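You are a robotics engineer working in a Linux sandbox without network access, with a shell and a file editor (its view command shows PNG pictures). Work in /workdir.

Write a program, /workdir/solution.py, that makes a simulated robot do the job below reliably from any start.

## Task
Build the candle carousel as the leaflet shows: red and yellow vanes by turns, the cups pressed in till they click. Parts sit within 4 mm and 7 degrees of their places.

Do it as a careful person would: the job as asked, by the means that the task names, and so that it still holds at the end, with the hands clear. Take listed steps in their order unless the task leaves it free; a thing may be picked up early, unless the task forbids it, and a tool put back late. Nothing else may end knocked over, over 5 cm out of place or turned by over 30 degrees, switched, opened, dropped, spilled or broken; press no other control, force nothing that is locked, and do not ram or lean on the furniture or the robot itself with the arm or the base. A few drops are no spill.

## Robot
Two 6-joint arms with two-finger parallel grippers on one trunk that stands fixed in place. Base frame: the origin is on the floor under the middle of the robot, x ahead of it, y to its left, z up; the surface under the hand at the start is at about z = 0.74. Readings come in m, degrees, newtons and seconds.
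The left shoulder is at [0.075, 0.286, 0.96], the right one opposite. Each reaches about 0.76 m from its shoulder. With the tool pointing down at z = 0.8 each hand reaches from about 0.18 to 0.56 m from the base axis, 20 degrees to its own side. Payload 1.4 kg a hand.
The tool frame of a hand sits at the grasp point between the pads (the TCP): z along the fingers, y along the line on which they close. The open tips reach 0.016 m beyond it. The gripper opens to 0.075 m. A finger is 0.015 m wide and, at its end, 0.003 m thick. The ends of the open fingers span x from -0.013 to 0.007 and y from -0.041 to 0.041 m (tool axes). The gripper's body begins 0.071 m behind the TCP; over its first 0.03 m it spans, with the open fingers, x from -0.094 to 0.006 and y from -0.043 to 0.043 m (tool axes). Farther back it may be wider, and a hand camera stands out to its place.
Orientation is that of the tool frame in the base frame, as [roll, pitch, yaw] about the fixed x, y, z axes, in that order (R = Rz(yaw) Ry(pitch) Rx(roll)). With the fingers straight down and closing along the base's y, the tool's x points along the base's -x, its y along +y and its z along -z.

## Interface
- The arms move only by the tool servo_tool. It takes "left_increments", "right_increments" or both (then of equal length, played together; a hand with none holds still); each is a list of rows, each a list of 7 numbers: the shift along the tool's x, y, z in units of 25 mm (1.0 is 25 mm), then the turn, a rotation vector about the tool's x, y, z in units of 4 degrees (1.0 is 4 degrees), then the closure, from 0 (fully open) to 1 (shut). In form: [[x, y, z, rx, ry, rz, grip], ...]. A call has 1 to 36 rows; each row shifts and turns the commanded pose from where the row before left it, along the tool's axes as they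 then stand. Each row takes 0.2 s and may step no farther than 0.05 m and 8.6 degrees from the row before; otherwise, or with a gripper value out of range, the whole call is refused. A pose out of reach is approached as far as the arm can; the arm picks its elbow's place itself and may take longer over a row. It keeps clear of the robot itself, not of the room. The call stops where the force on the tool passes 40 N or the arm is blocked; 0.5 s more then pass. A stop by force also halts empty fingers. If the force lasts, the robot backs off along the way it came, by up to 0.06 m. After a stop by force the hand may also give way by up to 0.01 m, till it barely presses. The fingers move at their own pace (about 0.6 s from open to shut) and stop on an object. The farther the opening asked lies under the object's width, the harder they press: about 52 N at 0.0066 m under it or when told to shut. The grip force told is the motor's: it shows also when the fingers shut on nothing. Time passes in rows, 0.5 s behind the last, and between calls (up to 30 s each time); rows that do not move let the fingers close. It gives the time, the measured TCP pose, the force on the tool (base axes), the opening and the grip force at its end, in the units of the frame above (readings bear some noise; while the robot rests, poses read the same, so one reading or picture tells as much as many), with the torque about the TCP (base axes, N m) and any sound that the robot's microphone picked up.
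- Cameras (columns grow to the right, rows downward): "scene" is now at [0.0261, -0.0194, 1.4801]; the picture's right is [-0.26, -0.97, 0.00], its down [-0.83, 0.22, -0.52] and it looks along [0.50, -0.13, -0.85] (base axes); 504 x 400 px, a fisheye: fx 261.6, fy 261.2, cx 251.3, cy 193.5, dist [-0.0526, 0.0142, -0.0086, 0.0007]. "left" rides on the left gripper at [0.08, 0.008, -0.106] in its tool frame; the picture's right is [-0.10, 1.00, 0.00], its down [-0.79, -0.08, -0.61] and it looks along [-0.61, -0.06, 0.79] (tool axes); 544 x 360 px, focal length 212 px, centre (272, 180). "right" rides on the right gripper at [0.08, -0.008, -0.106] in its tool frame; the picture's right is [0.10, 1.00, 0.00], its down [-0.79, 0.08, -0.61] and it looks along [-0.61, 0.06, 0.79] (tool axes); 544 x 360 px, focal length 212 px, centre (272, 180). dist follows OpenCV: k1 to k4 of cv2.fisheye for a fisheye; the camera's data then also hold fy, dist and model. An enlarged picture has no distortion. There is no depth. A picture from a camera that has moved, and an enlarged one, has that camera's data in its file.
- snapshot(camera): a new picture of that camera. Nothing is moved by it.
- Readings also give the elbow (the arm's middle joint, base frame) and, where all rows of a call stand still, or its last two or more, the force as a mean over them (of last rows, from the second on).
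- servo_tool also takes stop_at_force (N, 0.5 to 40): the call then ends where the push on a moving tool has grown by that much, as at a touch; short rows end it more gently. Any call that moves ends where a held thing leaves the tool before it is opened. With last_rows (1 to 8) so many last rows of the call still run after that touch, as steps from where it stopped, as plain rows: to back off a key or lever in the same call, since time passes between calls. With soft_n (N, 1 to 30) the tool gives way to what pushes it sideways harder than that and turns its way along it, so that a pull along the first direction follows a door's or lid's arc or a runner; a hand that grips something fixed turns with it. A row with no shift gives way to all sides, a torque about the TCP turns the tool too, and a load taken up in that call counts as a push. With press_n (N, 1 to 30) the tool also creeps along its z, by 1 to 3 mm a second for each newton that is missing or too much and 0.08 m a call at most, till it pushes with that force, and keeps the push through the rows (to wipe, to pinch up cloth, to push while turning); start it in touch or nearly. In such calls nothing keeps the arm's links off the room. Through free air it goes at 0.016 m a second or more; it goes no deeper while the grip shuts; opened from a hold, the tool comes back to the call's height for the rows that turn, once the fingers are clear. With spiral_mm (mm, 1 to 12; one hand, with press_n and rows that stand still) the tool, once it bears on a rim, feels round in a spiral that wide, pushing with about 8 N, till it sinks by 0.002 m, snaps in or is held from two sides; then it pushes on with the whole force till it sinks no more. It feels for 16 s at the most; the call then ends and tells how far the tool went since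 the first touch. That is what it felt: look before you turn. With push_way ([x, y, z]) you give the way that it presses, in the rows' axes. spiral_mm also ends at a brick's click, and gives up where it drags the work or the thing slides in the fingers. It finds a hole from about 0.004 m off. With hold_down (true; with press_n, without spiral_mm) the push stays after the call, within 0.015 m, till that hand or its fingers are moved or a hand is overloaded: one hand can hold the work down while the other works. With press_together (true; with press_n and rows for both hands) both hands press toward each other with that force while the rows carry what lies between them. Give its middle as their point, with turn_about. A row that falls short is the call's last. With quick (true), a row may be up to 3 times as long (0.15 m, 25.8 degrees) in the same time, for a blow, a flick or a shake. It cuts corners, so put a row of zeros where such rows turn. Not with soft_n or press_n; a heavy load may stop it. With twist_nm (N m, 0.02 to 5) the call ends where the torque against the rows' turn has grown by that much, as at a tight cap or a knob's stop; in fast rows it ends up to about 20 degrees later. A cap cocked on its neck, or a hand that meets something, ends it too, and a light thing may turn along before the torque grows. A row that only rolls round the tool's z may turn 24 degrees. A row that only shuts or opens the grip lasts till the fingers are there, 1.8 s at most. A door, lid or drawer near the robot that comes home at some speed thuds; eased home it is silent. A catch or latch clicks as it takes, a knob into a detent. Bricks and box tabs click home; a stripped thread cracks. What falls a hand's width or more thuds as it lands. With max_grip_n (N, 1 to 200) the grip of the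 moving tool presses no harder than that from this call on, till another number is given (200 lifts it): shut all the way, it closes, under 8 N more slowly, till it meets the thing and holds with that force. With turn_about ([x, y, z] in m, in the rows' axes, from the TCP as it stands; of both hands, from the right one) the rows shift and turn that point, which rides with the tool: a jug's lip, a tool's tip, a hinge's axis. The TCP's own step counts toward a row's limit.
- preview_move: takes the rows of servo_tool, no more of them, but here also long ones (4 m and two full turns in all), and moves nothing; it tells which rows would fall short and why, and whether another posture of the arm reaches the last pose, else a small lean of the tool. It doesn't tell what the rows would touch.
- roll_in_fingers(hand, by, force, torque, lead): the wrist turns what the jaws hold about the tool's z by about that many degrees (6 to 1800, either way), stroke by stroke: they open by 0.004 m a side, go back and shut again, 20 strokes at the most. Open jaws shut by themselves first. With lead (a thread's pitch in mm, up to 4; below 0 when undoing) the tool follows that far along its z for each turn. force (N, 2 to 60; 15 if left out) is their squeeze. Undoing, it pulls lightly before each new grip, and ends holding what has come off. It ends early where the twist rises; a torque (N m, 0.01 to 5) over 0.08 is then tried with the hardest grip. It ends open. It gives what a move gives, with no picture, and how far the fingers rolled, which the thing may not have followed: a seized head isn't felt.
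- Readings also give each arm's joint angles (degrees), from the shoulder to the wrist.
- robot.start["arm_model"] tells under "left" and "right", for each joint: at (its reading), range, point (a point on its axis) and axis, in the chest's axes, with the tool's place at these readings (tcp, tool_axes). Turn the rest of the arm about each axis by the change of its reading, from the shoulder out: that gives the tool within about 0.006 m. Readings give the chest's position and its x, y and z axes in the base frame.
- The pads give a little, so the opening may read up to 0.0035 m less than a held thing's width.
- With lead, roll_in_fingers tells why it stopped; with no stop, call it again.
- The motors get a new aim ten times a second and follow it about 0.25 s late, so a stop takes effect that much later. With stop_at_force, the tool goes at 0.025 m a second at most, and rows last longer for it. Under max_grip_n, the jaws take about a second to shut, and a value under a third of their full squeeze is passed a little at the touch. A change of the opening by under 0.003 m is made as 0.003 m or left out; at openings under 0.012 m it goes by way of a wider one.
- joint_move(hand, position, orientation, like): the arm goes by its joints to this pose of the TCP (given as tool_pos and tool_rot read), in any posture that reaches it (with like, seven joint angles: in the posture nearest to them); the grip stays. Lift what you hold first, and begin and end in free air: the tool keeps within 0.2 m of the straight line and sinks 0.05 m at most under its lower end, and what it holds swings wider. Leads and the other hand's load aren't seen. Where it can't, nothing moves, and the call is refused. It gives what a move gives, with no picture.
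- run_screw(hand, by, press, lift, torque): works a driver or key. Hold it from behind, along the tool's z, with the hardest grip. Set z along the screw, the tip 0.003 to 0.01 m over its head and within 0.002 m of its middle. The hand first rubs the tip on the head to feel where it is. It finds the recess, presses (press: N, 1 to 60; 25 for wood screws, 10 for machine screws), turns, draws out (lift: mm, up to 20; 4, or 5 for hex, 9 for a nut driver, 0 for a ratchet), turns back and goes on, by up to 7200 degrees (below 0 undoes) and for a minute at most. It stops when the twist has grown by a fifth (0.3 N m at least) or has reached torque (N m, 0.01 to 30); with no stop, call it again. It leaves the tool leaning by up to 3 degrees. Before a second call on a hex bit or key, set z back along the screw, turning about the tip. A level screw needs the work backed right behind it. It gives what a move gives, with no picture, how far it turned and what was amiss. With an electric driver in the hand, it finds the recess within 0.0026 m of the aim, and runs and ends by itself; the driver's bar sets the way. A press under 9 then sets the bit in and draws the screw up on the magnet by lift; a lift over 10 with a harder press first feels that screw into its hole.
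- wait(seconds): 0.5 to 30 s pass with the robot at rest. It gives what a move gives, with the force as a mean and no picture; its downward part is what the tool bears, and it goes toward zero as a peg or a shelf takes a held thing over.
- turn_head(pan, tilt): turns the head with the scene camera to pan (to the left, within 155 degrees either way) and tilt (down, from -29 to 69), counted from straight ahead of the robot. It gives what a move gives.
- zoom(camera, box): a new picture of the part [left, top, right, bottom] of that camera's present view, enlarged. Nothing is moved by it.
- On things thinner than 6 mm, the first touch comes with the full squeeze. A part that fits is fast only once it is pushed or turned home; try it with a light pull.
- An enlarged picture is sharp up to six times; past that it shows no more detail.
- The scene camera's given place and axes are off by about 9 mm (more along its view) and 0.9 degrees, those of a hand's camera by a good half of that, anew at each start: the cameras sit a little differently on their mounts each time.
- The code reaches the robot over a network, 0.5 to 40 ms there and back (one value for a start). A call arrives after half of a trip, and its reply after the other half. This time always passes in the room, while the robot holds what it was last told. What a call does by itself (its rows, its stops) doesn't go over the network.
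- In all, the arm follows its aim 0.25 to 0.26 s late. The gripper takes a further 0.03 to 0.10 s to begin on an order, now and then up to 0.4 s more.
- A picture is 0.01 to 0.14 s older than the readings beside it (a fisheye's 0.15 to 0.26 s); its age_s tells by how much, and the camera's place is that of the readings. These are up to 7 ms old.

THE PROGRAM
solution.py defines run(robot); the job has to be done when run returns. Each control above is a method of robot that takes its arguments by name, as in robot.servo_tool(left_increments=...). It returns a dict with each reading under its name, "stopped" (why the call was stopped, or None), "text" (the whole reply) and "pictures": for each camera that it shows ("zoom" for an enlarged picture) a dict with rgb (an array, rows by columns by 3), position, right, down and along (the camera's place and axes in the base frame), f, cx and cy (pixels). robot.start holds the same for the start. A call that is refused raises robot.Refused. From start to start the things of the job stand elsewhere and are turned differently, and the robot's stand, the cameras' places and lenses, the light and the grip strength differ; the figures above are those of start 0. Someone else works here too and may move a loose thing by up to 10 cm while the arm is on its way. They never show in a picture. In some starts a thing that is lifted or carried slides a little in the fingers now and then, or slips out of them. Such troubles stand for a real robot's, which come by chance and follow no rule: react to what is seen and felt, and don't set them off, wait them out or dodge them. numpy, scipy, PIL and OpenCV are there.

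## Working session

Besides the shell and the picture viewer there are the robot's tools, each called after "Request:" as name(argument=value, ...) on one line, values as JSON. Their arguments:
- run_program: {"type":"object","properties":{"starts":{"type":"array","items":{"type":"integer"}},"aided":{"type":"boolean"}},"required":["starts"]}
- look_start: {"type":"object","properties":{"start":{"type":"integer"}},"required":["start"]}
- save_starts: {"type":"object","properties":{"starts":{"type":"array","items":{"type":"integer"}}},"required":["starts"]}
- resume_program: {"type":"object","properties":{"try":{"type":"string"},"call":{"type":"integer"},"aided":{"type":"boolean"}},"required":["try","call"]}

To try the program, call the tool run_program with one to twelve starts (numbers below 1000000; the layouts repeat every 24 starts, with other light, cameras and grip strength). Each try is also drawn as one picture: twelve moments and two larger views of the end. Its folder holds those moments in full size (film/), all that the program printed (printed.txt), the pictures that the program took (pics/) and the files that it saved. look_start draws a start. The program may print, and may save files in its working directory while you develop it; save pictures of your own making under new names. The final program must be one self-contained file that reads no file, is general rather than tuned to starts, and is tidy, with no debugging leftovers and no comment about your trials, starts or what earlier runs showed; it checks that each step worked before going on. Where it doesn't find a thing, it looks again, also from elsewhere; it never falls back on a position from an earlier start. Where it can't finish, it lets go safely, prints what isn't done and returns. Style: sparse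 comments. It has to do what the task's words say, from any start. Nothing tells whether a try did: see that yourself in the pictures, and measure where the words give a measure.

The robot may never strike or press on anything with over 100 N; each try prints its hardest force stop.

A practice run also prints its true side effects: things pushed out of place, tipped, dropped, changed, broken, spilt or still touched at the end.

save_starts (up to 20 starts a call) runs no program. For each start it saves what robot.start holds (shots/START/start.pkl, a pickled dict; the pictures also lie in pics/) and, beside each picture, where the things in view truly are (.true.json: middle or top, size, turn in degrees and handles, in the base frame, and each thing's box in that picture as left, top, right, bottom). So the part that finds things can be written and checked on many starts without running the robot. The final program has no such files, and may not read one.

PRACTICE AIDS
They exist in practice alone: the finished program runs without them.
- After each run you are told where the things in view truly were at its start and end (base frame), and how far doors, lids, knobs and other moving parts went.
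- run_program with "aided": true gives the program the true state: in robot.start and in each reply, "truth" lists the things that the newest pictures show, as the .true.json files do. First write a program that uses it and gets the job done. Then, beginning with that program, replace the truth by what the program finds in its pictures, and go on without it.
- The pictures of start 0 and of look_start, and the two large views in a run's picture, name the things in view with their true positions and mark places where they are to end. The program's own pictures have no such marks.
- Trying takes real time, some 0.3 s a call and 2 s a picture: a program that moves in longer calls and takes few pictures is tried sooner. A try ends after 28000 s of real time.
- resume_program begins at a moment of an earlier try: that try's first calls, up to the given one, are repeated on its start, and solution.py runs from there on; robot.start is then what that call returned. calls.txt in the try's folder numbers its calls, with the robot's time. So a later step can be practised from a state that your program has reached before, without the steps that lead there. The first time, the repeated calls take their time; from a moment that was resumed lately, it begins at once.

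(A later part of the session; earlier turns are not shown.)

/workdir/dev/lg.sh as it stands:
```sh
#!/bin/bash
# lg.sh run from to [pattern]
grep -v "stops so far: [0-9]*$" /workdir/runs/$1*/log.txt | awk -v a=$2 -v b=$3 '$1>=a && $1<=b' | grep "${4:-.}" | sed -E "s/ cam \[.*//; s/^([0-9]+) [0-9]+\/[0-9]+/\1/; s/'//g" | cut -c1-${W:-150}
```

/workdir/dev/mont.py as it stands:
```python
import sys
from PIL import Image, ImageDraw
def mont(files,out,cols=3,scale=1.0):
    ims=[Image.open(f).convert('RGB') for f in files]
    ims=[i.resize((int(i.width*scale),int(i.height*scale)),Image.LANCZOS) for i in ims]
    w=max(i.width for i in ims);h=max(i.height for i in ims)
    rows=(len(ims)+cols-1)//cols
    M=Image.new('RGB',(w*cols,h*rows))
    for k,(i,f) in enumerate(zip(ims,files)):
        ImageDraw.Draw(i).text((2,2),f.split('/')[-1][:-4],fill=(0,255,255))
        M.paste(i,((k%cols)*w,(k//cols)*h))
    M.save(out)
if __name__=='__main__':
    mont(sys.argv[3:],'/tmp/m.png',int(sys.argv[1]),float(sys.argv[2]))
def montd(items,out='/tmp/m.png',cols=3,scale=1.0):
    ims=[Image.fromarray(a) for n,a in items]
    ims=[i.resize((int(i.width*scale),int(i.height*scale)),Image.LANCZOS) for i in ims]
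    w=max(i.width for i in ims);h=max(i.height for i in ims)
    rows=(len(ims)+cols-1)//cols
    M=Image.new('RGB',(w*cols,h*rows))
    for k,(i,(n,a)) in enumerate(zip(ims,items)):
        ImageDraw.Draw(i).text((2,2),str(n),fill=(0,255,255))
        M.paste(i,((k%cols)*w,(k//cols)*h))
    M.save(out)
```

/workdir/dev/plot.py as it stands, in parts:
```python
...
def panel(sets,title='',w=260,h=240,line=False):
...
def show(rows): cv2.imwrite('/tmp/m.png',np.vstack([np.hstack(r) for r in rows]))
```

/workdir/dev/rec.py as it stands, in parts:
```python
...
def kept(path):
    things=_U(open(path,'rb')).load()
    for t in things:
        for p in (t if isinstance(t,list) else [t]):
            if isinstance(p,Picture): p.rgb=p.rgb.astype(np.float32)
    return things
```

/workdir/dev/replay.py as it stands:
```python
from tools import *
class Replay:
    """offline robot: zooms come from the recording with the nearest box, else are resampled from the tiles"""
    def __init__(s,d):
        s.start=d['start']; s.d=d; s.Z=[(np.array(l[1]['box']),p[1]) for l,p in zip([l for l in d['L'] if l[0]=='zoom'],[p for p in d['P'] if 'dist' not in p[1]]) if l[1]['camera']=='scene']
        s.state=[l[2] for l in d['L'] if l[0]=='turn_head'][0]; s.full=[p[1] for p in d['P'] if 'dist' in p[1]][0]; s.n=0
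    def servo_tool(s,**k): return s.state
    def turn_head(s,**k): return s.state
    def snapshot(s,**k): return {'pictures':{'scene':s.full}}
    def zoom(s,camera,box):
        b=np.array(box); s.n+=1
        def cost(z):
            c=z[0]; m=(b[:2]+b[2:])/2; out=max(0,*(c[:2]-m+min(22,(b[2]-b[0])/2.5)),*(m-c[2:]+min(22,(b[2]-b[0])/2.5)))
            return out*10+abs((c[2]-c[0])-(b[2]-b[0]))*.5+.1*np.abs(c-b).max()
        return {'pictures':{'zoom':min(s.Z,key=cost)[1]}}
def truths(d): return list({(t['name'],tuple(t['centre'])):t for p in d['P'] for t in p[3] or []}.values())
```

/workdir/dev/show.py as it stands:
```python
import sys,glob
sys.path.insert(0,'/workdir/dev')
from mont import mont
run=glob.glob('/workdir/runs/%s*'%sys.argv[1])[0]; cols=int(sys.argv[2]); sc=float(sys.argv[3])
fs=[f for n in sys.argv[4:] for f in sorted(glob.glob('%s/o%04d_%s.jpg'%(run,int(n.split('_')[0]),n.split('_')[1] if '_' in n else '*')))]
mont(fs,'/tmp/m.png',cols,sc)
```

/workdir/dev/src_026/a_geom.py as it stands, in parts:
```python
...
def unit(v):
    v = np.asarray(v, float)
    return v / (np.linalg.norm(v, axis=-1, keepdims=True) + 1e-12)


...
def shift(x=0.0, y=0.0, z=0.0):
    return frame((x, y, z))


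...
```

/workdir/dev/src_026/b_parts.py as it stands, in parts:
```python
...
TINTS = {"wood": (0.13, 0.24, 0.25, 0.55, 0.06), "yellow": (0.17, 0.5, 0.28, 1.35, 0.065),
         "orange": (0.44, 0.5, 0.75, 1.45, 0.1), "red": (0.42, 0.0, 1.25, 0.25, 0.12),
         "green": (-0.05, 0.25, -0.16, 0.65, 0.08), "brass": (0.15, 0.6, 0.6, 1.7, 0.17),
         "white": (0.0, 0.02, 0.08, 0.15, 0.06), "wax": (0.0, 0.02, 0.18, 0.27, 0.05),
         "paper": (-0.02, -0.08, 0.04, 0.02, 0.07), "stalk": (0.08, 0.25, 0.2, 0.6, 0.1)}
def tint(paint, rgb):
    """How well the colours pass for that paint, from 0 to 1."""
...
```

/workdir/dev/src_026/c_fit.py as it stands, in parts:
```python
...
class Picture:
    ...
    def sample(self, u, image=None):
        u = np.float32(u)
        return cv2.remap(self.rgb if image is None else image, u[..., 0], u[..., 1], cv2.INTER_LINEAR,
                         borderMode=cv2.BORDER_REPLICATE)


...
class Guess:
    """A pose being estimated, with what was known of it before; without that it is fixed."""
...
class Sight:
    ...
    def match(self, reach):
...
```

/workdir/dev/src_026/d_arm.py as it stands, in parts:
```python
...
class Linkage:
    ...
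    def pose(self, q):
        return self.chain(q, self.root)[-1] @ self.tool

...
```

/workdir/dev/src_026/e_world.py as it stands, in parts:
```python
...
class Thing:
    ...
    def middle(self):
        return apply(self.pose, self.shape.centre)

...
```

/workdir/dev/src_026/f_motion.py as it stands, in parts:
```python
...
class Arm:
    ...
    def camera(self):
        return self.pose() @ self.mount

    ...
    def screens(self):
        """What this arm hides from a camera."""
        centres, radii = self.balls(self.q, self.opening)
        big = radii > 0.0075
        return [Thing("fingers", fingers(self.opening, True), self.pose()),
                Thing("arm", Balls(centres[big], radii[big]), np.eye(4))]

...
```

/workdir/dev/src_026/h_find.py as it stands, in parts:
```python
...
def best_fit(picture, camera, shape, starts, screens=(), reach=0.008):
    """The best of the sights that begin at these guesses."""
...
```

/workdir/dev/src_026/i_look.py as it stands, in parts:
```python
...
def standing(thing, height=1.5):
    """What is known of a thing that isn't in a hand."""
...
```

```bash
cd /workdir; for s in runs/026_* runs/02[34]_*; do grep -h "ROUTE\| load \|closed" $s/log.txt | awk -v s=${s#runs/} '/ROUTE/{k=$4" "$5} /closed/{c=$0} / load /{print s,$1,k,$4,$5,$6,$7,$8,$9,$10,$11}' ; done > /tmp/loads.txt; wc -l /tmp/loads.txt; python3 - <<'E'
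import re,numpy as np,collections
R=collections.defaultdict(list)
for l in open('/tmp/loads.txt'):
    w=l.replace('[',' ').replace(']',' ').split()
    k=w[2]; v=np.array(w[4:],float); R[k if k not in('red','yellow') else 'vane%s'%('leaf' if v[-1]<3 else 'stem')].append((w[0],w[1],v))
np.set_printoptions(precision=1,suppress=True,linewidth=200)
for k,v in R.items():
    a=np.array([x[2] for x in v]); print(k,len(a),'score',np.percentile(a[:,0],[0,10,50,90])*100,'opening',np.percentile(a[:,7],[0,10,50,100]))
    for s,n,x in v:
        if np.abs(x[1:4]).max()>5 or np.abs(x[4:7]).max()>6 or x[0]<.45: print('   ',s,n,x[0],x[1:])
E
```

```text
280 /tmp/loads.txt
turntable 12 score [63.  66.  69.5 70.9] opening [17.8 17.9 18.2 18.3]
pumpkin 44 score [32.  40.6 56.5 69.4] opening [29.4 30.2 31.  32.2]
    026_start14 193 0.44 [-2.5  0.3 -2.1 -0.2  0.9  0.3 30.9]
    026_start17 221 0.39 [-0.6  0.8 -4.1 -1.2  2.   1.4 30.4]
    026_start17 314 0.35 [-2.7 -0.4  0.1  0.   1.1 -0.8 31.9]
    026_start17 317 0.35 [-1.2 -0.6 -0.3 -1.2  2.1 -0.7 31.7]
    026_start17 318 0.32 [-1.2 -0.6 -0.3 -1.2  2.1 -0.8 31.7]
    023_start3 298 0.42 [ 1.8  1.8  0.9 -2.4  2.3 -1.4 31.6]
    023_start7 130 0.49 [ 3.   3.8 -3.5 -3.9  0.9  7.3 30. ]
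    023_start7 242 0.4 [ 3.   0.1  1.7  0.2  6.7 -0.6 30.8]
    023_start7 320 0.61 [-4.2 -0.3 -2.5  0.6 -9.8  0.  30.4]
cup 57 score [48.  54.  61.  68.4] opening [22.4 22.6 22.9 35.9]
    026_start16 415 0.62 [-1.9  0.4 -5.3  2.3  3.5 -0.2 35.9]
candle 39 score [44.  52.  58.  65.4] opening [14.8 14.8 15.  15.2]
    026_start12 437 0.57 [ 4.4  1.1 -6.4 -1.3  8.6  0.4 15. ]
    026_start12 484 0.58 [ 3.5 -0.2 -5.8  2.6  8.7  2.4 15. ]
    026_start12 532 0.61 [ 7.2 -0.8 -4.8  0.6  9.  -0.5 15. ]
    026_start13 445 0.59 [ 5.6  1.3 -5.6 -2.   9.6 -0.2 15.2]
    026_start13 492 0.57 [ 6.   1.3 -5.8 -4.6 10.6 -3.2 15.2]
    026_start14 493 0.6 [ 0.6  0.2 -5.4 -0.2  6.7  0.1 15.2]
    026_start14 538 0.54 [ 3.7  0.1 -6.2  0.2  6.9  0.2 15. ]
    026_start15 535 0.61 [ 3.1  0.9 -4.8  2.   6.8  3.5 15. ]
    026_start16 477 0.59 [ 4.9 -0.9 -4.3  0.3  9.  -0.9 15. ]
    026_start16 524 0.6 [ 4.6 -0.7 -7.9 -0.1  8.5 -1.1 15. ]
    026_start17 599 0.54 [ 5.5 -0.  -4.2 -2.6  8.1 -2.3 15.1]
    026_start17 641 0.57 [ 4.7  0.  -6.2 -1.7  5.6 -1.9 14.9]
    026_start18 449 0.53 [-0.4  1.3 -5.2 -0.5  6.1  1.2 15. ]
    026_start18 502 0.52 [ 2.9  0.1 -4.9  0.1  8.   0.2 15.1]
    026_start19 557 0.59 [ 4.8 -0.3 -6.  -1.4  7.7 -2.  15. ]
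    023_start11 513 0.67 [ 4.8 -0.4 -4.5 -0.3  7.9 -0.8 14.9]
    023_start11 562 0.5 [ 4.1  0.5 -4.9  0.2  7.6  0.8 14.9]
    023_start3 504 0.56 [ 7.7  0.2 -6.1  0.1 15.4  1.5 14.9]
    023_start3 552 0.71 [ 7.8 -1.3 -8.8  0.2  7.7 -1.3 14.9]
    023_start7 1559 0.57 [ 7.1 -0.5 -5.9  0.6  9.1 -0.  14.8]
    023_start7 1589 0.53 [-5.1  0.1  5.2 -0.3 -6.2 -0.2 14.8]
    023_start7 1647 0.65 [ 4.9  0.2 -4.4  2.1  7.9  2.3 14.8]
    023_start8 437 0.52 [ 4.3  0.2 -5.2  0.2  8.2  0.5 15. ]
    023_start8 478 0.52 [ 6.4  0.2 -5.3 -0.4  8.5 -0.1 14.8]
    023_start8 522 0.44 [ 0.5  0.9 -1.  -0.6 -0.2  0.4 15. ]
hub 15 score [56. 57. 70. 76.] opening [20.5 20.5 57.  57.3]
vaneleaf 54 score [ 4.  25.3 57.  71.4] opening [0.  0.1 1.9 2. ]
    026_start12 627 0.51 [ 6.8 -1.  -5.2  0.6  3.3 -1.2  2. ]
    026_start13 645 0.5 [ 3.1 -0.7 -5.7  0.8  4.4 -1.   2. ]
    026_start13 850 0.54 [-7.1 -0.9  3.3  1.7 -3.4 -0.8  2. ]
    026_start14 777 0.04 [-67.9  -4.8 -19.3   3.9 -50.8  -2.4   0. ]
    026_start14 778 0.04 [-67.3  -2.  -17.5   2.4 -48.8  -3.3   0. ]
    026_start16 1023 0.19 [-66.2   1.8 -26.2  -2.9 -46.   -1.3   0. ]
    026_start16 1024 0.23 [-68.5   3.8 -28.1  -2.5 -47.8  -4.7   0. ]
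    026_start18 876 0.52 [11.4 -0.8 -5.8  1.8 17.1  0.4  2. ]
    026_start18 880 0.67 [ 23.    0.  -15.8   0.1  21.6   0.3   2. ]
    026_start19 704 0.5 [  1.2  -2.2 -13.9   0.4  -1.5  -2.1   1.9]
    026_start19 708 0.6 [  7.6   0.4  28.8   0.2 -28.9   0.4   1.9]
    026_start19 1244 0.37 [ 0.6 -0.8 -0.5  0.5 -0.6  0.3  1.9]
    026_start19 1334 0.56 [ 8.3  0.3 22.3  1.2 21.7 -0.6  1.9]
    026_start19 1343 0.76 [-5.1 -0.3 -8.8  0.1 -8.   0.2  1.9]
    023_start11 866 0.59 [-0.2 -0.7 -9.   1.1  3.  -0.9  2. ]
    023_start11 1055 0.44 [ 0.5 -0.5  0.2 -3.3  3.8 -1.3  1.7]
    023_start3 869 0.19 [-33.9  -2.4 -12.2   5.4 -56.6  -6.9   0. ]
    023_start3 1072 0.25 [ -6.   -5.3  18.6   2.2 -20.8  -4.5   0.1]
    023_start3 1073 0.26 [ -6.   -5.3  18.3   3.2 -21.4  -4.4   0.1]
    023_start3 1181 0.41 [-14.2  -1.7 -14.2   1.1 -14.1   0.    1.8]
    023_start7 2035 0.58 [ 1.  -0.9  9.6  1.9 -6.  -0.3  1.9]
vanestem 59 score [38.  47.  62.  69.2] opening [ 4.   4.2  4.3 16.2]
    026_start14 715 0.38 [ 6.1 -1.2 -1.2 -0.5 -0.3  0.4  4.4]
    026_start14 737 0.54 [ -2.1   4.5  -8.9  -1.3 -19.   -0.4   4.4]
    026_start14 754 0.43 [ 2.7  1.  -0.2  1.5  1.7  2.2  4.4]
    026_start14 893 0.68 [ 0.4 -0.4 -1.9  0.4 13.1 -0.  16. ]
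    026_start16 771 0.45 [-3.6 -0.1  8.  -0.5  0.   0.3  4.1]
    026_start16 973 0.49 [ -7.6   1.1  -2.8  -2.7 -15.3   1.7   4.2]
    026_start16 981 0.66 [-14.6   2.3  -3.4  -4.9 -19.9  -1.4   4.2]
    026_start16 1100 0.56 [  3.7  -0.4   6.1   2.3 -50.7   0.2   4.5]
    026_start16 1102 0.65 [-6.   0.1 -4.2  4.   8.5  0.4  4.5]
    026_start16 1109 0.58 [-0.5  0.  -4.2  1.5  8.4 -0.   4.5]
    026_start16 1116 0.48 [ 10.3  -0.7   2.2  -1.9 -14.6   1.7   4.5]
    023_start11 1191 0.38 [ 2.4 -0.1  5.2 -0.1 12.9 -0.1 16.2]
    023_start3 865 0.56 [-3.9 -0.7 -0.1  0.2 -7.3 -0.2  4.3]
    023_start3 1113 0.54 [ 6.  -0.2 -4.3 -0.  16.1 -0.5  4. ]
    023_start8 747 0.47 [ -2.    0.    4.5  -0.9 -12.   -0.    4.2]
```

```bash
cd /workdir; for s in 12 13 15 17; do echo == $s; W=130 dev/lg.sh 026_start$s 0 9999 "TROUBLE\|gone\|TEXT\|moved\|CRANK\|SLEW" | grep -v "heard: snap" ; done
```

```text
== 12
179 TROUBLE the pumpkin isnt where it was
235 TROUBLE there is no way to bring the pumpkin to its place
240 TROUBLE there is no way to bring the pumpkin to its place
245 TROUBLE there is no way to bring the pumpkin to its place
250 TROUBLE there is no way to bring the pumpkin to its place
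659 board moved 0.75 [-4.1 1.0 0.0 -0.0 -0.0 1.9]
726 CRANK -120 -80 -14 right 0.68 [0.44 -0.06 0.97] 26.57
743 CRANK -40 -40 -14 left 0.66 [0.37 0.04 0.97] 31.76
911 CRANK 140 80 17 right 0.79 [0.37 0.00 0.97] 25.36
929 CRANK 60 60 15 left 0.68 [0.46 0.13 0.97] 35.17
== 13
228 CRANK -60 -60 -22 left 0.78 [0.43 0.01 0.81] 26.57
741 CRANK -140 -80 -14 right 0.68 [0.48 -0.10 0.97] 26.57
758 CRANK -60 -60 -12 left 0.75 [0.39 -0.03 0.97] 31.52
887 CRANK 40 40 15 right 0.69 [0.38 -0.02 0.97] 25.36
954 CRANK -100 -80 -13 right 0.75 [0.49 -0.10 0.97] 31.52
== 15
218 CRANK -40 -40 -23 left 0.73 [0.40 0.09 0.81] 26.57
713 CRANK -80 -80 -14 left 0.77 [0.39 0.01 0.97] 31.52
894 CRANK -120 -80 -14 left 0.79 [0.36 0.05 0.97] 31.76
== 17
129 TROUBLE the pumpkin isnt where it was
139 TROUBLE the pumpkin isnt where it was
148 TROUBLE the pumpkin isnt where it was
157 TROUBLE the pumpkin isnt where it was
317 TROUBLE the pumpkin isnt in the fingers
326 CRANK 40 40 18 left 0.76 [0.48 0.18 0.81] 25.36
439 TEXT servo_tool stopped in row 4 (left hand): the held thing left the tool; the commanded pose is now the measured one
439 TROUBLE the left hand was stopped (stopped in row 4 (left hand): the held thing left the tool; the commanded pose is now the m
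506 TEXT servo_tool stopped in row 6 (left hand): the held thing left the tool; the commanded pose is now the measured one
506 TROUBLE the left arm was stopped on its way (stopped in row 6 (left hand): the held thing left the tool; the commanded pose is
866 CRANK 60 60 15 right 0.85 [0.41 0.09 0.97] 25.36
1003 CRANK 100 80 18 left 0.73 [0.43 0.21 0.97] 25.36
1025 TROUBLE the yellow vane isnt where it was
```

```bash
cd /workdir; W=170 dev/lg.sh 026_start17 110 175 | grep -v "seated?" ; W=170 dev/lg.sh 026_start17 305 325| grep -v "seated?"; W=170 dev/lg.sh 026_start12 165 182| grep -v "seated?"; python3 dev/show.py 026_start17 4 0.75 129 139 148 157 221 314 317 1025; cp /tmp/m.png /tmp/m1.png; python3 dev/show.py 026_start12 4 0.75 179
```

```text
110 bear 6 1.73 4.12 0.26 F [-1.4 -0.2 1.8]
111 bear 10 3.31 -1.37 0.86 F [1.9 2.5 5.4]
114 observe [base, turntable] [0.86 0.65 0.88 0.66] 0 [0.07 0.23 -0.03 -0.58 -0.28 0.56] [0.9 1.1 -0.4 0.5 -0.3 0.8]
114 misfit 0.39 1.57 0.77
120 observe [base, turntable] [0.94 0.62 0.87 0.64] 0 [0.6 2.2 0.0 -0.3 0.1 0.2] [0.6 2.5 1.0 -0.0 0.1 0.7]
120 final 0.13 1.01 0.22 [0.87 0.61] None
126 carousel [0.81 0.73] [0.50 0.14] [82.8, 45.2]
127 CHECKPOINT 127 
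127 ROUTE pumpkin 1.26 loose right 0.49 [-6.9 -0.0 32.8]  right 0.77 0 lean 50.04 50.11
129 closer pumpkin 0.23 [28.3 -36.3 20.8 26.1 120.0 93.2]
129 TROUBLE the pumpkin isnt where it was
134 carousel [0.80 0.73] [0.50 0.14] [82.8, 45.2]
136 CHECKPOINT 136 
136 ROUTE pumpkin 1.33 loose left 0.54 [3.4 6.0 32.8]  left 0.78 0 lean 49.96 50.21
139 closer pumpkin 0.36 [-4.4 -6.1 3.8 1.2 -1.0 -0.5]
139 TROUBLE the pumpkin isnt where it was
144 carousel [0.81 0.74] [0.50 0.14] [82.8, 45.2]
146 CHECKPOINT 146 
146 ROUTE pumpkin 1.31 loose right 0.55 [-1.2 -6.8 32.8]  right 0.77 0 lean 49.99 50.09
148 closer pumpkin 0.39 [0.6 2.2 1.8 -2.3 -0.7 0.2]
148 TROUBLE the pumpkin isnt where it was
153 carousel [0.82 0.73] [0.50 0.14] [82.8, 45.2]
155 CHECKPOINT 155 
155 ROUTE pumpkin 1.35 loose left 0.56 [-0.0 6.9 32.8]  left 0.78 0 lean 50.00 50.18
157 closer pumpkin 0.37 [-2.0 -4.8 3.2 1.9 -0.2 -0.5]
157 TROUBLE the pumpkin isnt where it was
162 carousel [0.82 0.74] [0.50 0.14] [82.8, 45.2]
164 CHECKPOINT 164 
164 ROUTE pumpkin 1.38 loose left 0.60 [0.0 6.9 32.8]  left 0.78 0 lean 50.02 50.18
166 closer pumpkin 0.40 [-2.2 -4.0 4.2 0.9 0.7 -1.1]
172 at grasp [-0.5 1.0 0.7 -0.5 -0.4 -0.6]
173 closed pumpkin 31.10 32.60 22.20
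309 at grasp [-1.1 0.6 0.3 -0.0 1.0 0.2]
310 closed pumpkin 31.90 32.60 22.80
314 load 0.35 [-2.7 -0.4 0.1 0.0 1.1 -0.8] 31.90
315 CHECKPOINT 315 
315 ROUTE pumpkin 3.29 held right 0.00 [1.3 6.8 20.0] stop right 0.86 0 lean 46.95 49.08
317 load 0.35 [-1.2 -0.6 -0.3 -1.2 2.1 -0.7] 31.70
317 TROUBLE the pumpkin isnt in the fingers
318 load 0.32 [-1.2 -0.6 -0.3 -1.2 2.1 -0.8] 31.70
324 carousel [0.81 0.66 0.65 0.67] [0.50 0.14] [82.8, 36.9]
170 observe [turntable, pumpkin] [0.42 0.63 0.53 0.62] 0 [1.3 2.5 0.7 -0.8 -0.1 1.4] [1.6 2.0 1.8 -1.5 -0.0 -1.2]
170 final 0.50 0.58 0.75 [0.49 0.59] None
176 carousel [0.83 0.75 0.71] [0.47 0.03] [78.1, 118.1]
177 CHECKPOINT 177 
177 ROUTE pumpkin 1.40 loose left 0.64 [-5.7 1.0 33.9]  left 0.77 0 lean 40.08 40.07
179 closer pumpkin 0.04 [31.6 -11.7 7.2 34.9 -78.2 -103.2]
179 TROUBLE the pumpkin isnt where it was
```

View /tmp/m1.png

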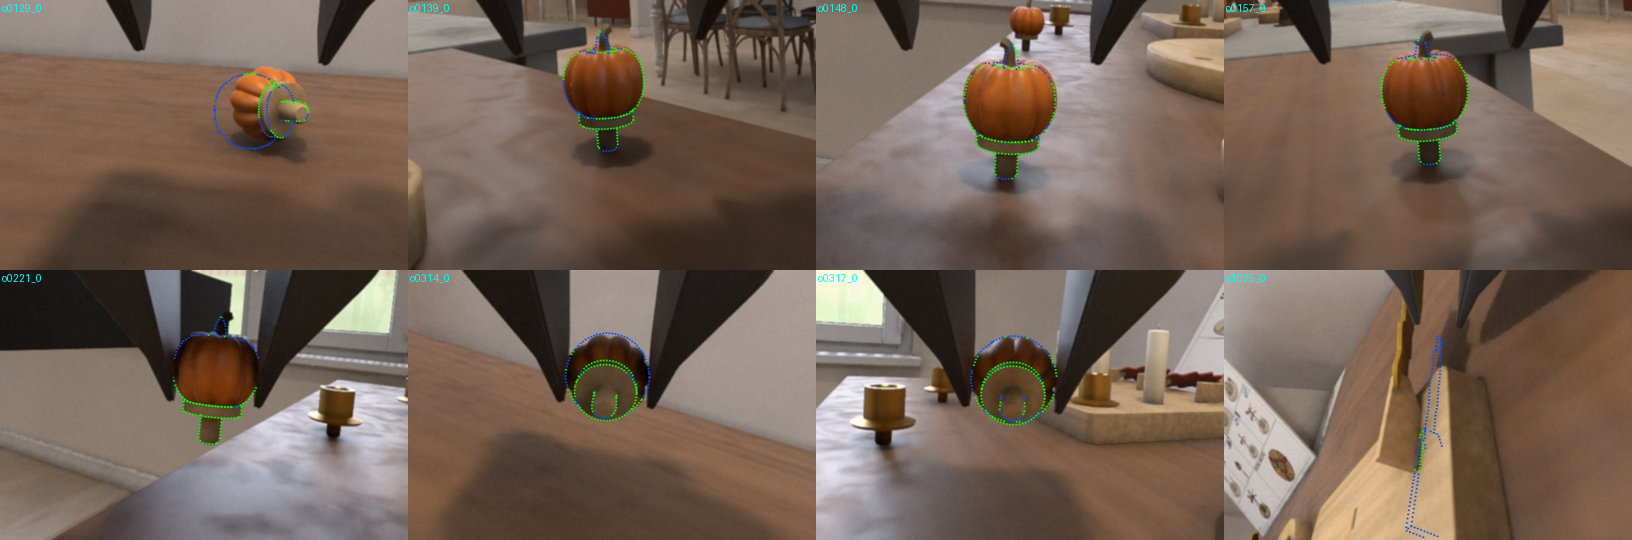

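```bash
cd /workdir; export OMP_NUM_THREADS=1; cat dev/world.py; cat dev/t_look.py; cat dev/plot.py | head -40; ls runs/02[346]*/k*_closer.pkl | wc -l;  ls runs/02[346]*/k*_observe.pkl | wc -l; ls runs/02[346]*/k*_load.pkl | wc -l; du -sh runs; df -h /workdir | tail -1
```

```text
from replay import *
import time
load(globals(),'y')
def world(run):
    """offline cell with the survey done (cached)"""
    d=data(run); c=Cell(Replay(d)); review(c)
    for a in c.arms: a.q=np.array([62.0 * a.side, -12, 0, -20, 0, 0])
    return c
from world import *
cell,viewers,known,focus,pics=kept('/workdir/runs/023_start7/k0247_observe.pkl')
arm=viewers[0]; idle=cell.other(arm); print(arm.hand,arm.q,idle.q)
mid=arm.load.pose[:3,3]-[0,0,.012]; print(mid)
pts=box_around(mid,[.005,.005,.005])
for dist,n in (((0.2,0.36),500),((0.2,0.45),2000)):
    q=outlooks(idle,mid,dist,(0,75),n); c=idle.clearance(q,FULL_OPENING); c0=idle.clearance(q,FULL_OPENING,mate=False)
    print(len(q),(c>.028).sum(),(c0>.028).sum())
    ok=q[c>.028]; eyes=(idle.model.true_pose(ok)@idle.mount)[:,:3,3]
    s=np.array([in_sight(cell,e,pts,list(known)) for e in eyes[:60]]); print(s, [idle.plan(x,.022) is not None for x in ok[:6]])
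cell,viewers,known,focus,pics=kept('/workdir/runs/023_start7/k1572_observe.pkl')
th=viewers[0].load
for v,p in zip(viewers,pics):
    for z in (5,20,35,50):
        for side in (-7,-4,0,4,7):
            eye=v.camera()[:3,3]; c=apply(th.pose,[0,0,z*MM]); r=unit(cross(UP,c-eye))
            u=p.project(apply(inv(v.camera()@p.turned),c+r*side*MM)); rgb=p.sample(u[None,None])[0,0]; l=np.log(rgb+4)
            print('%3d(%.2f %.2f)'%(rgb.mean(),l[0]-l[1],l[1]-l[2]),end=' ')
        print()
import numpy as np, cv2
COL=[(200,0,0),(0,140,0),(0,0,220),(0,140,200),(160,0,160),(90,90,90)]
def panel(sets,title='',w=260,h=240,line=False):
    im=np.full((h,w,3),255,np.uint8); A=np.vstack([np.c_[x,y] for x,y in sets]); lo,hi=np.nanmin(A,0),np.nanmax(A,0); d=(hi-lo)+1e-9; lo=lo-.04*d; hi=hi+.04*d
    P=lambda x,y:(int((x-lo[0])/(hi[0]-lo[0])*w),int(h-(y-lo[1])/(hi[1]-lo[1])*h))
    for k in (0,1):
        st=10**np.floor(np.log10(d[k]/2.5)); st*=1 if d[k]/st<8 else 2 if d[k]/st<16 else 5
        for v in np.arange(np.ceil(lo[k]/st),hi[k]/st)*st:
            a,b=(P(v,lo[1]),P(v,hi[1])) if k==0 else (P(lo[0],v),P(hi[0],v)); cv2.line(im,a,b,(140,)*3 if abs(v)<1e-9 else (225,)*3); cv2.putText(im,'%g'%round(v,4),(a[0]+1,a[1]-2),0,.33,(0,0,0),1,16)
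    for i,(x,y) in enumerate(sets):
        pts=[P(a,b) for a,b in zip(x,y) if np.isfinite(a+b)]
        for p in pts: cv2.circle(im,p,1,COL[i%6],-1)
        if line: cv2.polylines(im,[np.int32(pts)],False,COL[i%6],1,16)
    cv2.putText(im,title,(30,12),0,.42,(0,0,0),1,16); cv2.rectangle(im,(0,0),(w-1,h-1),(0,0,0)); return im
def show(rows): cv2.imwrite('/tmp/m.png',np.vstack([np.hstack(r) for r in rows]))
246
852
280
6.8G	runs
/dev/vda        252G  8.2G   73G  11% /
```

```bash
cd /workdir; export OMP_NUM_THREADS=1; cat dev/replay.py | head -30; grep -n "def load" -A14 dev/tools.py; cat > dev/t_tint.py <<'E'
from world import *
import glob,collections
from plot import panel,show
R=collections.defaultdict(list)
for f in sorted(glob.glob('/workdir/runs/02[346]*/k*_closer.pkl')):
    cell,arm,thing,pic=kept(f); cam=Guess(arm.camera())
    s=best_fit(pic,cam,thing.shape,[Guess(thing.pose,standing(thing),0.12,thing.holder)],cell.screens(cam.pose[:3,3],thing.middle(),thing.shape.radius,[thing]))
    if s.score<.33: continue
    s.match(4); k=np.argmax(s.quality,1); u=s.pixels+s.normal*s.offset[:,:1]
    inner=pic.sample((u-3*s.normal)[None])[0]; outer=pic.sample((u+3*s.normal)[None])[0]
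    for i,d in enumerate(s.shape.drawn):
        m=(s.solid==i)&s.rim
        if d.paint in TINTS and m.any(): R[d.paint+' '+thing.kind.family].append((inner[m],outer[m],s.score))
pickle.dump(dict(R),open('/tmp/tints.pkl','wb'))
ps=[]
for k,v in R.items():
    I=np.vstack([x[0] for x in v]); O=np.vstack([x[1] for x in v]); uv=lambda c:(np.log(c[:,0]+4)-np.log(c[:,1]+4),np.log(c[:,1]+4)-np.log(c[:,2]+4))
    t=tint(k.split()[0],I); print(k,len(I),'tint mean %.2f'%t.mean(),'outer %.2f'%tint(k.split()[0],O).mean(),np.percentile([x[2] for x in v],[0,10,50]))
    j=np.random.permutation(len(I))[:1500]
    ps.append(panel([uv(O[j]),uv(I[j][t[j]>.5]),uv(I[j][t[j]<=.5])],k,400,380))
while len(ps)%4: ps.append(ps[0]*0)
show([ps[i:i+4] for i in range(0,len(ps),4)])
E
cd dev; time python3 t_tint.py
```

```text
from tools import *
class Replay:
    """offline robot: zooms come from the recording with the nearest box, else are resampled from the tiles"""
    def __init__(s,d):
        s.start=d['start']; s.d=d; s.Z=[(np.array(l[1]['box']),p[1]) for l,p in zip([l for l in d['L'] if l[0]=='zoom'],[p for p in d['P'] if 'dist' not in p[1]]) if l[1]['camera']=='scene']
        s.state=[l[2] for l in d['L'] if l[0]=='turn_head'][0]; s.full=[p[1] for p in d['P'] if 'dist' in p[1]][0]; s.n=0
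    def servo_tool(s,**k): return s.state
    def turn_head(s,**k): return s.state
    def snapshot(s,**k): return {'pictures':{'scene':s.full}}
    def zoom(s,camera,box):
        b=np.array(box); s.n+=1
        def cost(z):
            c=z[0]; m=(b[:2]+b[2:])/2; out=max(0,*(c[:2]-m+min(22,(b[2]-b[0])/2.5)),*(m-c[2:]+min(22,(b[2]-b[0])/2.5)))
            return out*10+abs((c[2]-c[0])-(b[2]-b[0]))*.5+.1*np.abs(c-b).max()
        return {'pictures':{'zoom':min(s.Z,key=cost)[1]}}
def truths(d): return list({(t['name'],tuple(t['centre'])):t for p in d['P'] for t in p[3] or []}.values())
6:def load(ns,upto='z'):
7-    for f in sorted(glob.glob('/workdir/src/*.py')):
8-        if os.path.basename(f)[0]<=upto: exec(compile(open(f).read(),f,'exec'),ns)
9-    exec(compile(open('/workdir/dev/rec.py').read(),'rec.py','exec'),ns)
10-def data(run): return pickle.load(open(glob.glob(f'/workdir/runs/{run}*/data.pkl')[0],'rb'))
11-def overlay(sights,scale=1,flip=False,crop=False):
12-    im=np.clip(sights[0].picture.rgb,0,255).astype(np.uint8); im=cv2.resize(im,None,fx=scale,fy=scale,interpolation=cv2.INTER_CUBIC)
13-    for s in sights:
14-        s.match(4)
15-        if not len(s.points): continue
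16-        s.pull(1.0)
17-        for u,q in zip(s.pixels,s.support):
18-            cv2.circle(im,tuple(np.round(((u+0.5)*scale-0.5)*16).astype(int).tolist()),14,(0,255,0) if q>0.3 else (0,80,255),-1,cv2.LINE_AA,4)
19-    if crop:
20-        u=np.vstack([s.pixels for s in sights if len(s.points)])*scale; a=np.maximum(u.min(0)-20,0).astype(int); b=(u.max(0)+20).astype(int); im=im[a[1]:b[1],a[0]:b[0]]
green turntable 579 tint mean 0.99 outer 0.06 [0.4 0.6 0.7]
wood turntable 1505 tint mean 0.72 outer 0.08 [0.4 0.6 0.7]
orange pumpkin 4035 tint mean 0.71 outer 0.08 [0.4 0.4 0.6]
wood pumpkin 1976 tint mean 0.46 outer 0.12 [0.4 0.4 0.6]
stalk pumpkin 794 tint mean 0.37 outer 0.18 [0.4 0.4 0.6]
brass cup 3572 tint mean 0.64 outer 0.13 [0.5 0.6 0.7]
wax candle 5062 tint mean 0.98 outer 0.68 [0.5 0.5 0.6]
wood hub 591 tint mean 0.78 outer 0.08 [0.7 0.8 0.8]
wood vane 5219 tint mean 0.72 outer 0.30 [0.4 0.5 0.7]
red vane 3720 tint mean 0.92 outer 0.17 [0.5 0.5 0.7]
yellow vane 3372 tint mean 0.81 outer 0.08 [0.4 0.5 0.7]
real	0m17.165s
user	0m15.830s
sys	0m0.735s
```

View /tmp/m.png

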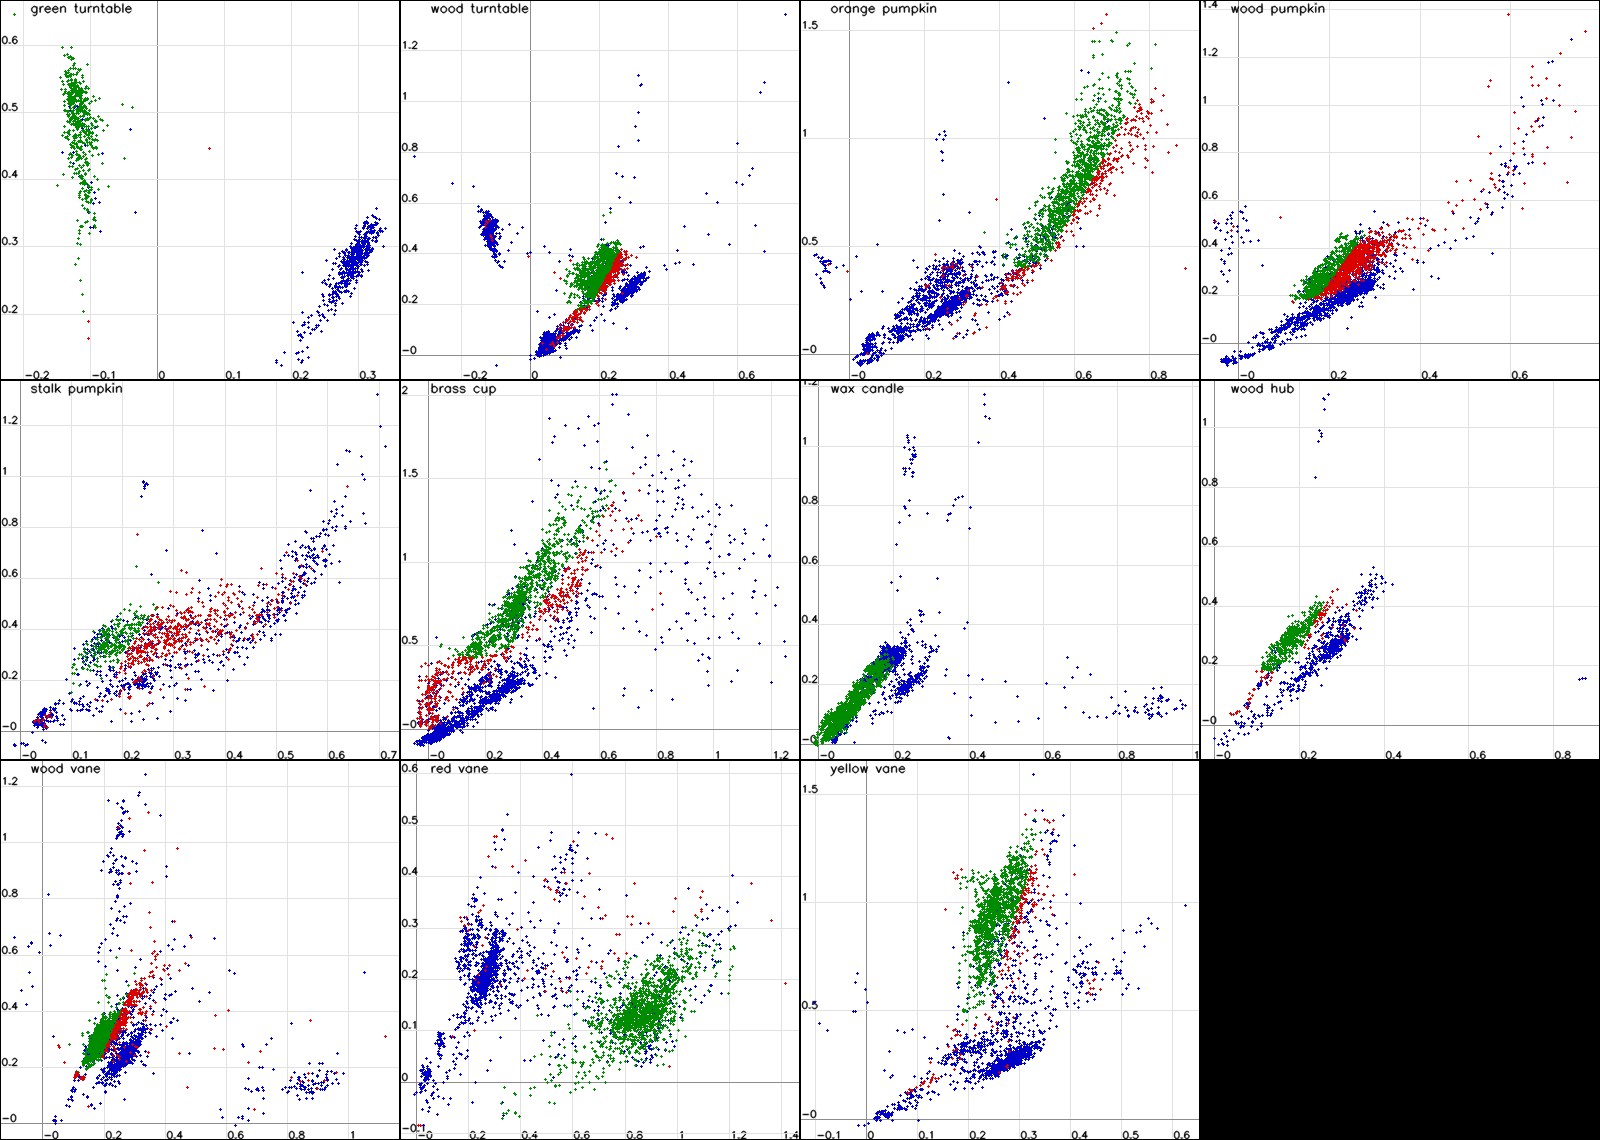

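```bash
cd /workdir; export OMP_NUM_THREADS=1; cat dev/ed.py; cat > dev/t_col.py <<'E'
from world import *
import glob,collections
np.set_printoptions(precision=2)
def off(paint,rgb):
    u0, v0, u1, v1, width = TINTS[paint]
    c = np.log(rgb + 4)
    u, v, du, dv = c[..., 0] - c[..., 1] - u0, c[..., 1] - c[..., 2] - v0, u1 - u0, v1 - v0
    t = np.clip((u * du + v * dv) / (du * du + dv * dv), 0, 1)
    return np.hypot(u - t * du, v - t * dv) / width
old=plausible
def make(k,cap,wcap):
    def pl(paint, inner, outer, rim):
        if paint not in TINTS: return old(paint,inner,outer,rim)
        a,b=off(paint,inner),off(paint,outer)
        mine=1/(1+(a/np.clip(k*b,1,wcap if paint=='wood' else cap))**4); beyond=1/(1+b**4)
        if paint == "brass": mine = np.maximum(mine, inner[..., 0] > 225)
        if paint == "wood": return 0.35 + 0.65 * np.where(rim, mine, np.maximum(mine, beyond))
        return (0.15 + 0.85 * np.where(rim, mine, np.maximum(mine, beyond))) * (1 - 0.4 * beyond * rim)
    return pl
cases=[kept(f) for f in sorted(glob.glob('/workdir/runs/02[346]*/k*_closer.pkl'))]
def fit1(c,d):
    cell,arm,thing,pic=c; cam=Guess(arm.camera())
    return best_fit(pic,cam,thing.shape,[Guess(shift(*d)@thing.pose,standing(thing),0.12,thing.holder)],cell.screens(cam.pose[:3,3],thing.middle(),thing.shape.radius,[thing])).score
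T0=dict(TINTS)
for name,pl,tt in (('old',old,{}),('rel',make(.6,1.8,1.0),{}),('rel+w',make(.6,1.8,1.5),{}),('rel+shift',make(.6,1.6,1.3),{'orange':(.45,.42,.76,1.4,.1),'stalk':(.15,.3,.4,.5,.1),'yellow':(.19,.5,.3,1.35,.065)})):
    plausible=pl; TINTS.update(T0); TINTS.update(tt); R=collections.defaultdict(list)
    for i,c in enumerate(cases):
        side=c[1].camera()[:3,0]*[1,1,0]; side=unit(side+1e-9)
        R[c[2].kind.family].append([fit1(c,[0,0,0]),fit1(c,side*.04*(-1)**i)])
    print(name)
    for k,v in R.items(): v=np.array(v); print('  ',k,len(v),'true',np.percentile(v[:,0],[3,10,25,50]),'false',np.percentile(v[:,1],[50,90,97]))
E
cd dev; time python3 t_col.py
```

```text
def sub(f,a,b,n=1):
    import glob
    f=glob.glob('/workdir/src/%s_*.py'%f)[0] if len(f)==1 else f
    s=open(f).read(); assert a in s,(f,a); open(f,'w').write(s.replace(a,b) if n==0 else s.replace(a,b,n))
def block(f,start,end,new):
    """replace from `start` up to (not including) `end`; end=None: to the file's end"""
    import glob
    f=glob.glob('/workdir/src/%s_*.py'%f)[0] if len(f)==1 else f
    s=open(f).read(); i=s.index(start); j=len(s) if end is None else s.index(end,i+1); open(f,'w').write(s[:i]+new+s[j:])
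old
   turntable 13 true [0.45 0.62 0.68 0.71] false [0.06 0.09 0.10]
   pumpkin 50 true [0.05 0.18 0.47 0.55] false [0.04 0.11 0.14]
   cup 44 true [0.55 0.58 0.62 0.73] false [0.02 0.04 0.06]
   candle 36 true [0.48 0.51 0.55 0.59] false [0.13 0.18 0.21]
   hub 17 true [0.09 0.16 0.75 0.79] false [0.14 0.19 0.25]
   vane 86 true [0.35 0.48 0.57 0.68] false [0.07 0.16 0.21]
rel
   turntable 13 true [0.45 0.62 0.68 0.71] false [0.06 0.09 0.10]
   pumpkin 50 true [0.05 0.18 0.47 0.55] false [0.04 0.11 0.14]
   cup 44 true [0.55 0.58 0.62 0.73] false [0.02 0.04 0.06]
   candle 36 true [0.48 0.51 0.55 0.59] false [0.13 0.18 0.21]
   hub 17 true [0.09 0.16 0.75 0.79] false [0.14 0.19 0.25]
   vane 86 true [0.35 0.48 0.57 0.68] false [0.07 0.16 0.21]
rel+w
   turntable 13 true [0.45 0.62 0.68 0.71] false [0.06 0.09 0.10]
   pumpkin 50 true [0.05 0.18 0.47 0.55] false [0.04 0.11 0.14]
   cup 44 true [0.55 0.58 0.62 0.73] false [0.02 0.04 0.06]
   candle 36 true [0.48 0.51 0.55 0.59] false [0.13 0.18 0.21]
   hub 17 true [0.09 0.16 0.75 0.79] false [0.14 0.19 0.25]
   vane 86 true [0.35 0.48 0.57 0.68] false [0.07 0.16 0.21]
rel+shift
   turntable 13 true [0.45 0.62 0.68 0.71] false [0.06 0.09 0.10]
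   pumpkin 50 true [0.06 0.20 0.56 0.64] false [0.04 0.11 0.16]
   cup 44 true [0.55 0.58 0.62 0.73] false [0.02 0.04 0.06]
   candle 36 true [0.48 0.51 0.55 0.59] false [0.13 0.18 0.21]
   hub 17 true [0.09 0.16 0.75 0.79] false [0.14 0.19 0.25]
   vane 86 true [0.43 0.51 0.58 0.69] false [0.07 0.16 0.21]
real	2m0.687s
user	1m52.876s
sys	0m7.464s
```

```bash
cd /workdir/dev; export OMP_NUM_THREADS=1; sed -i 's/^    plausible=pl;/    import world as W; W.plausible=pl;/; s/((.old.,old,{}),/(/' t_col.py; time python3 t_col.py
```

```text
rel
   turntable 13 true [0.45 0.62 0.68 0.71] false [0.06 0.09 0.11]
   pumpkin 50 true [0.06 0.21 0.57 0.63] false [0.04 0.12 0.16]
   cup 44 true [0.63 0.66 0.71 0.79] false [0.03 0.05 0.07]
   candle 36 true [0.48 0.51 0.55 0.59] false [0.13 0.20 0.21]
   hub 17 true [0.09 0.16 0.75 0.79] false [0.14 0.19 0.25]
   vane 86 true [0.44 0.52 0.59 0.70] false [0.08 0.17 0.22]
rel+w
   turntable 13 true [0.50 0.67 0.73 0.76] false [0.07 0.10 0.11]
   pumpkin 50 true [0.06 0.22 0.59 0.66] false [0.04 0.12 0.16]
   cup 44 true [0.63 0.66 0.71 0.79] false [0.03 0.05 0.07]
   candle 36 true [0.48 0.51 0.55 0.59] false [0.13 0.20 0.21]
   hub 17 true [0.09 0.16 0.77 0.81] false [0.14 0.20 0.26]
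   vane 86 true [0.47 0.53 0.59 0.71] false [0.07 0.17 0.21]
rel+shift
   turntable 13 true [0.48 0.66 0.72 0.75] false [0.06 0.09 0.11]
   pumpkin 50 true [0.06 0.21 0.61 0.68] false [0.05 0.13 0.16]
   cup 44 true [0.63 0.65 0.70 0.78] false [0.03 0.05 0.07]
   candle 36 true [0.48 0.51 0.55 0.59] false [0.13 0.20 0.21]
   hub 17 true [0.09 0.16 0.76 0.80] false [0.14 0.19 0.25]
   vane 86 true [0.46 0.53 0.60 0.71] false [0.08 0.17 0.20]
real	1m24.467s
user	1m18.282s
sys	0m5.567s
```

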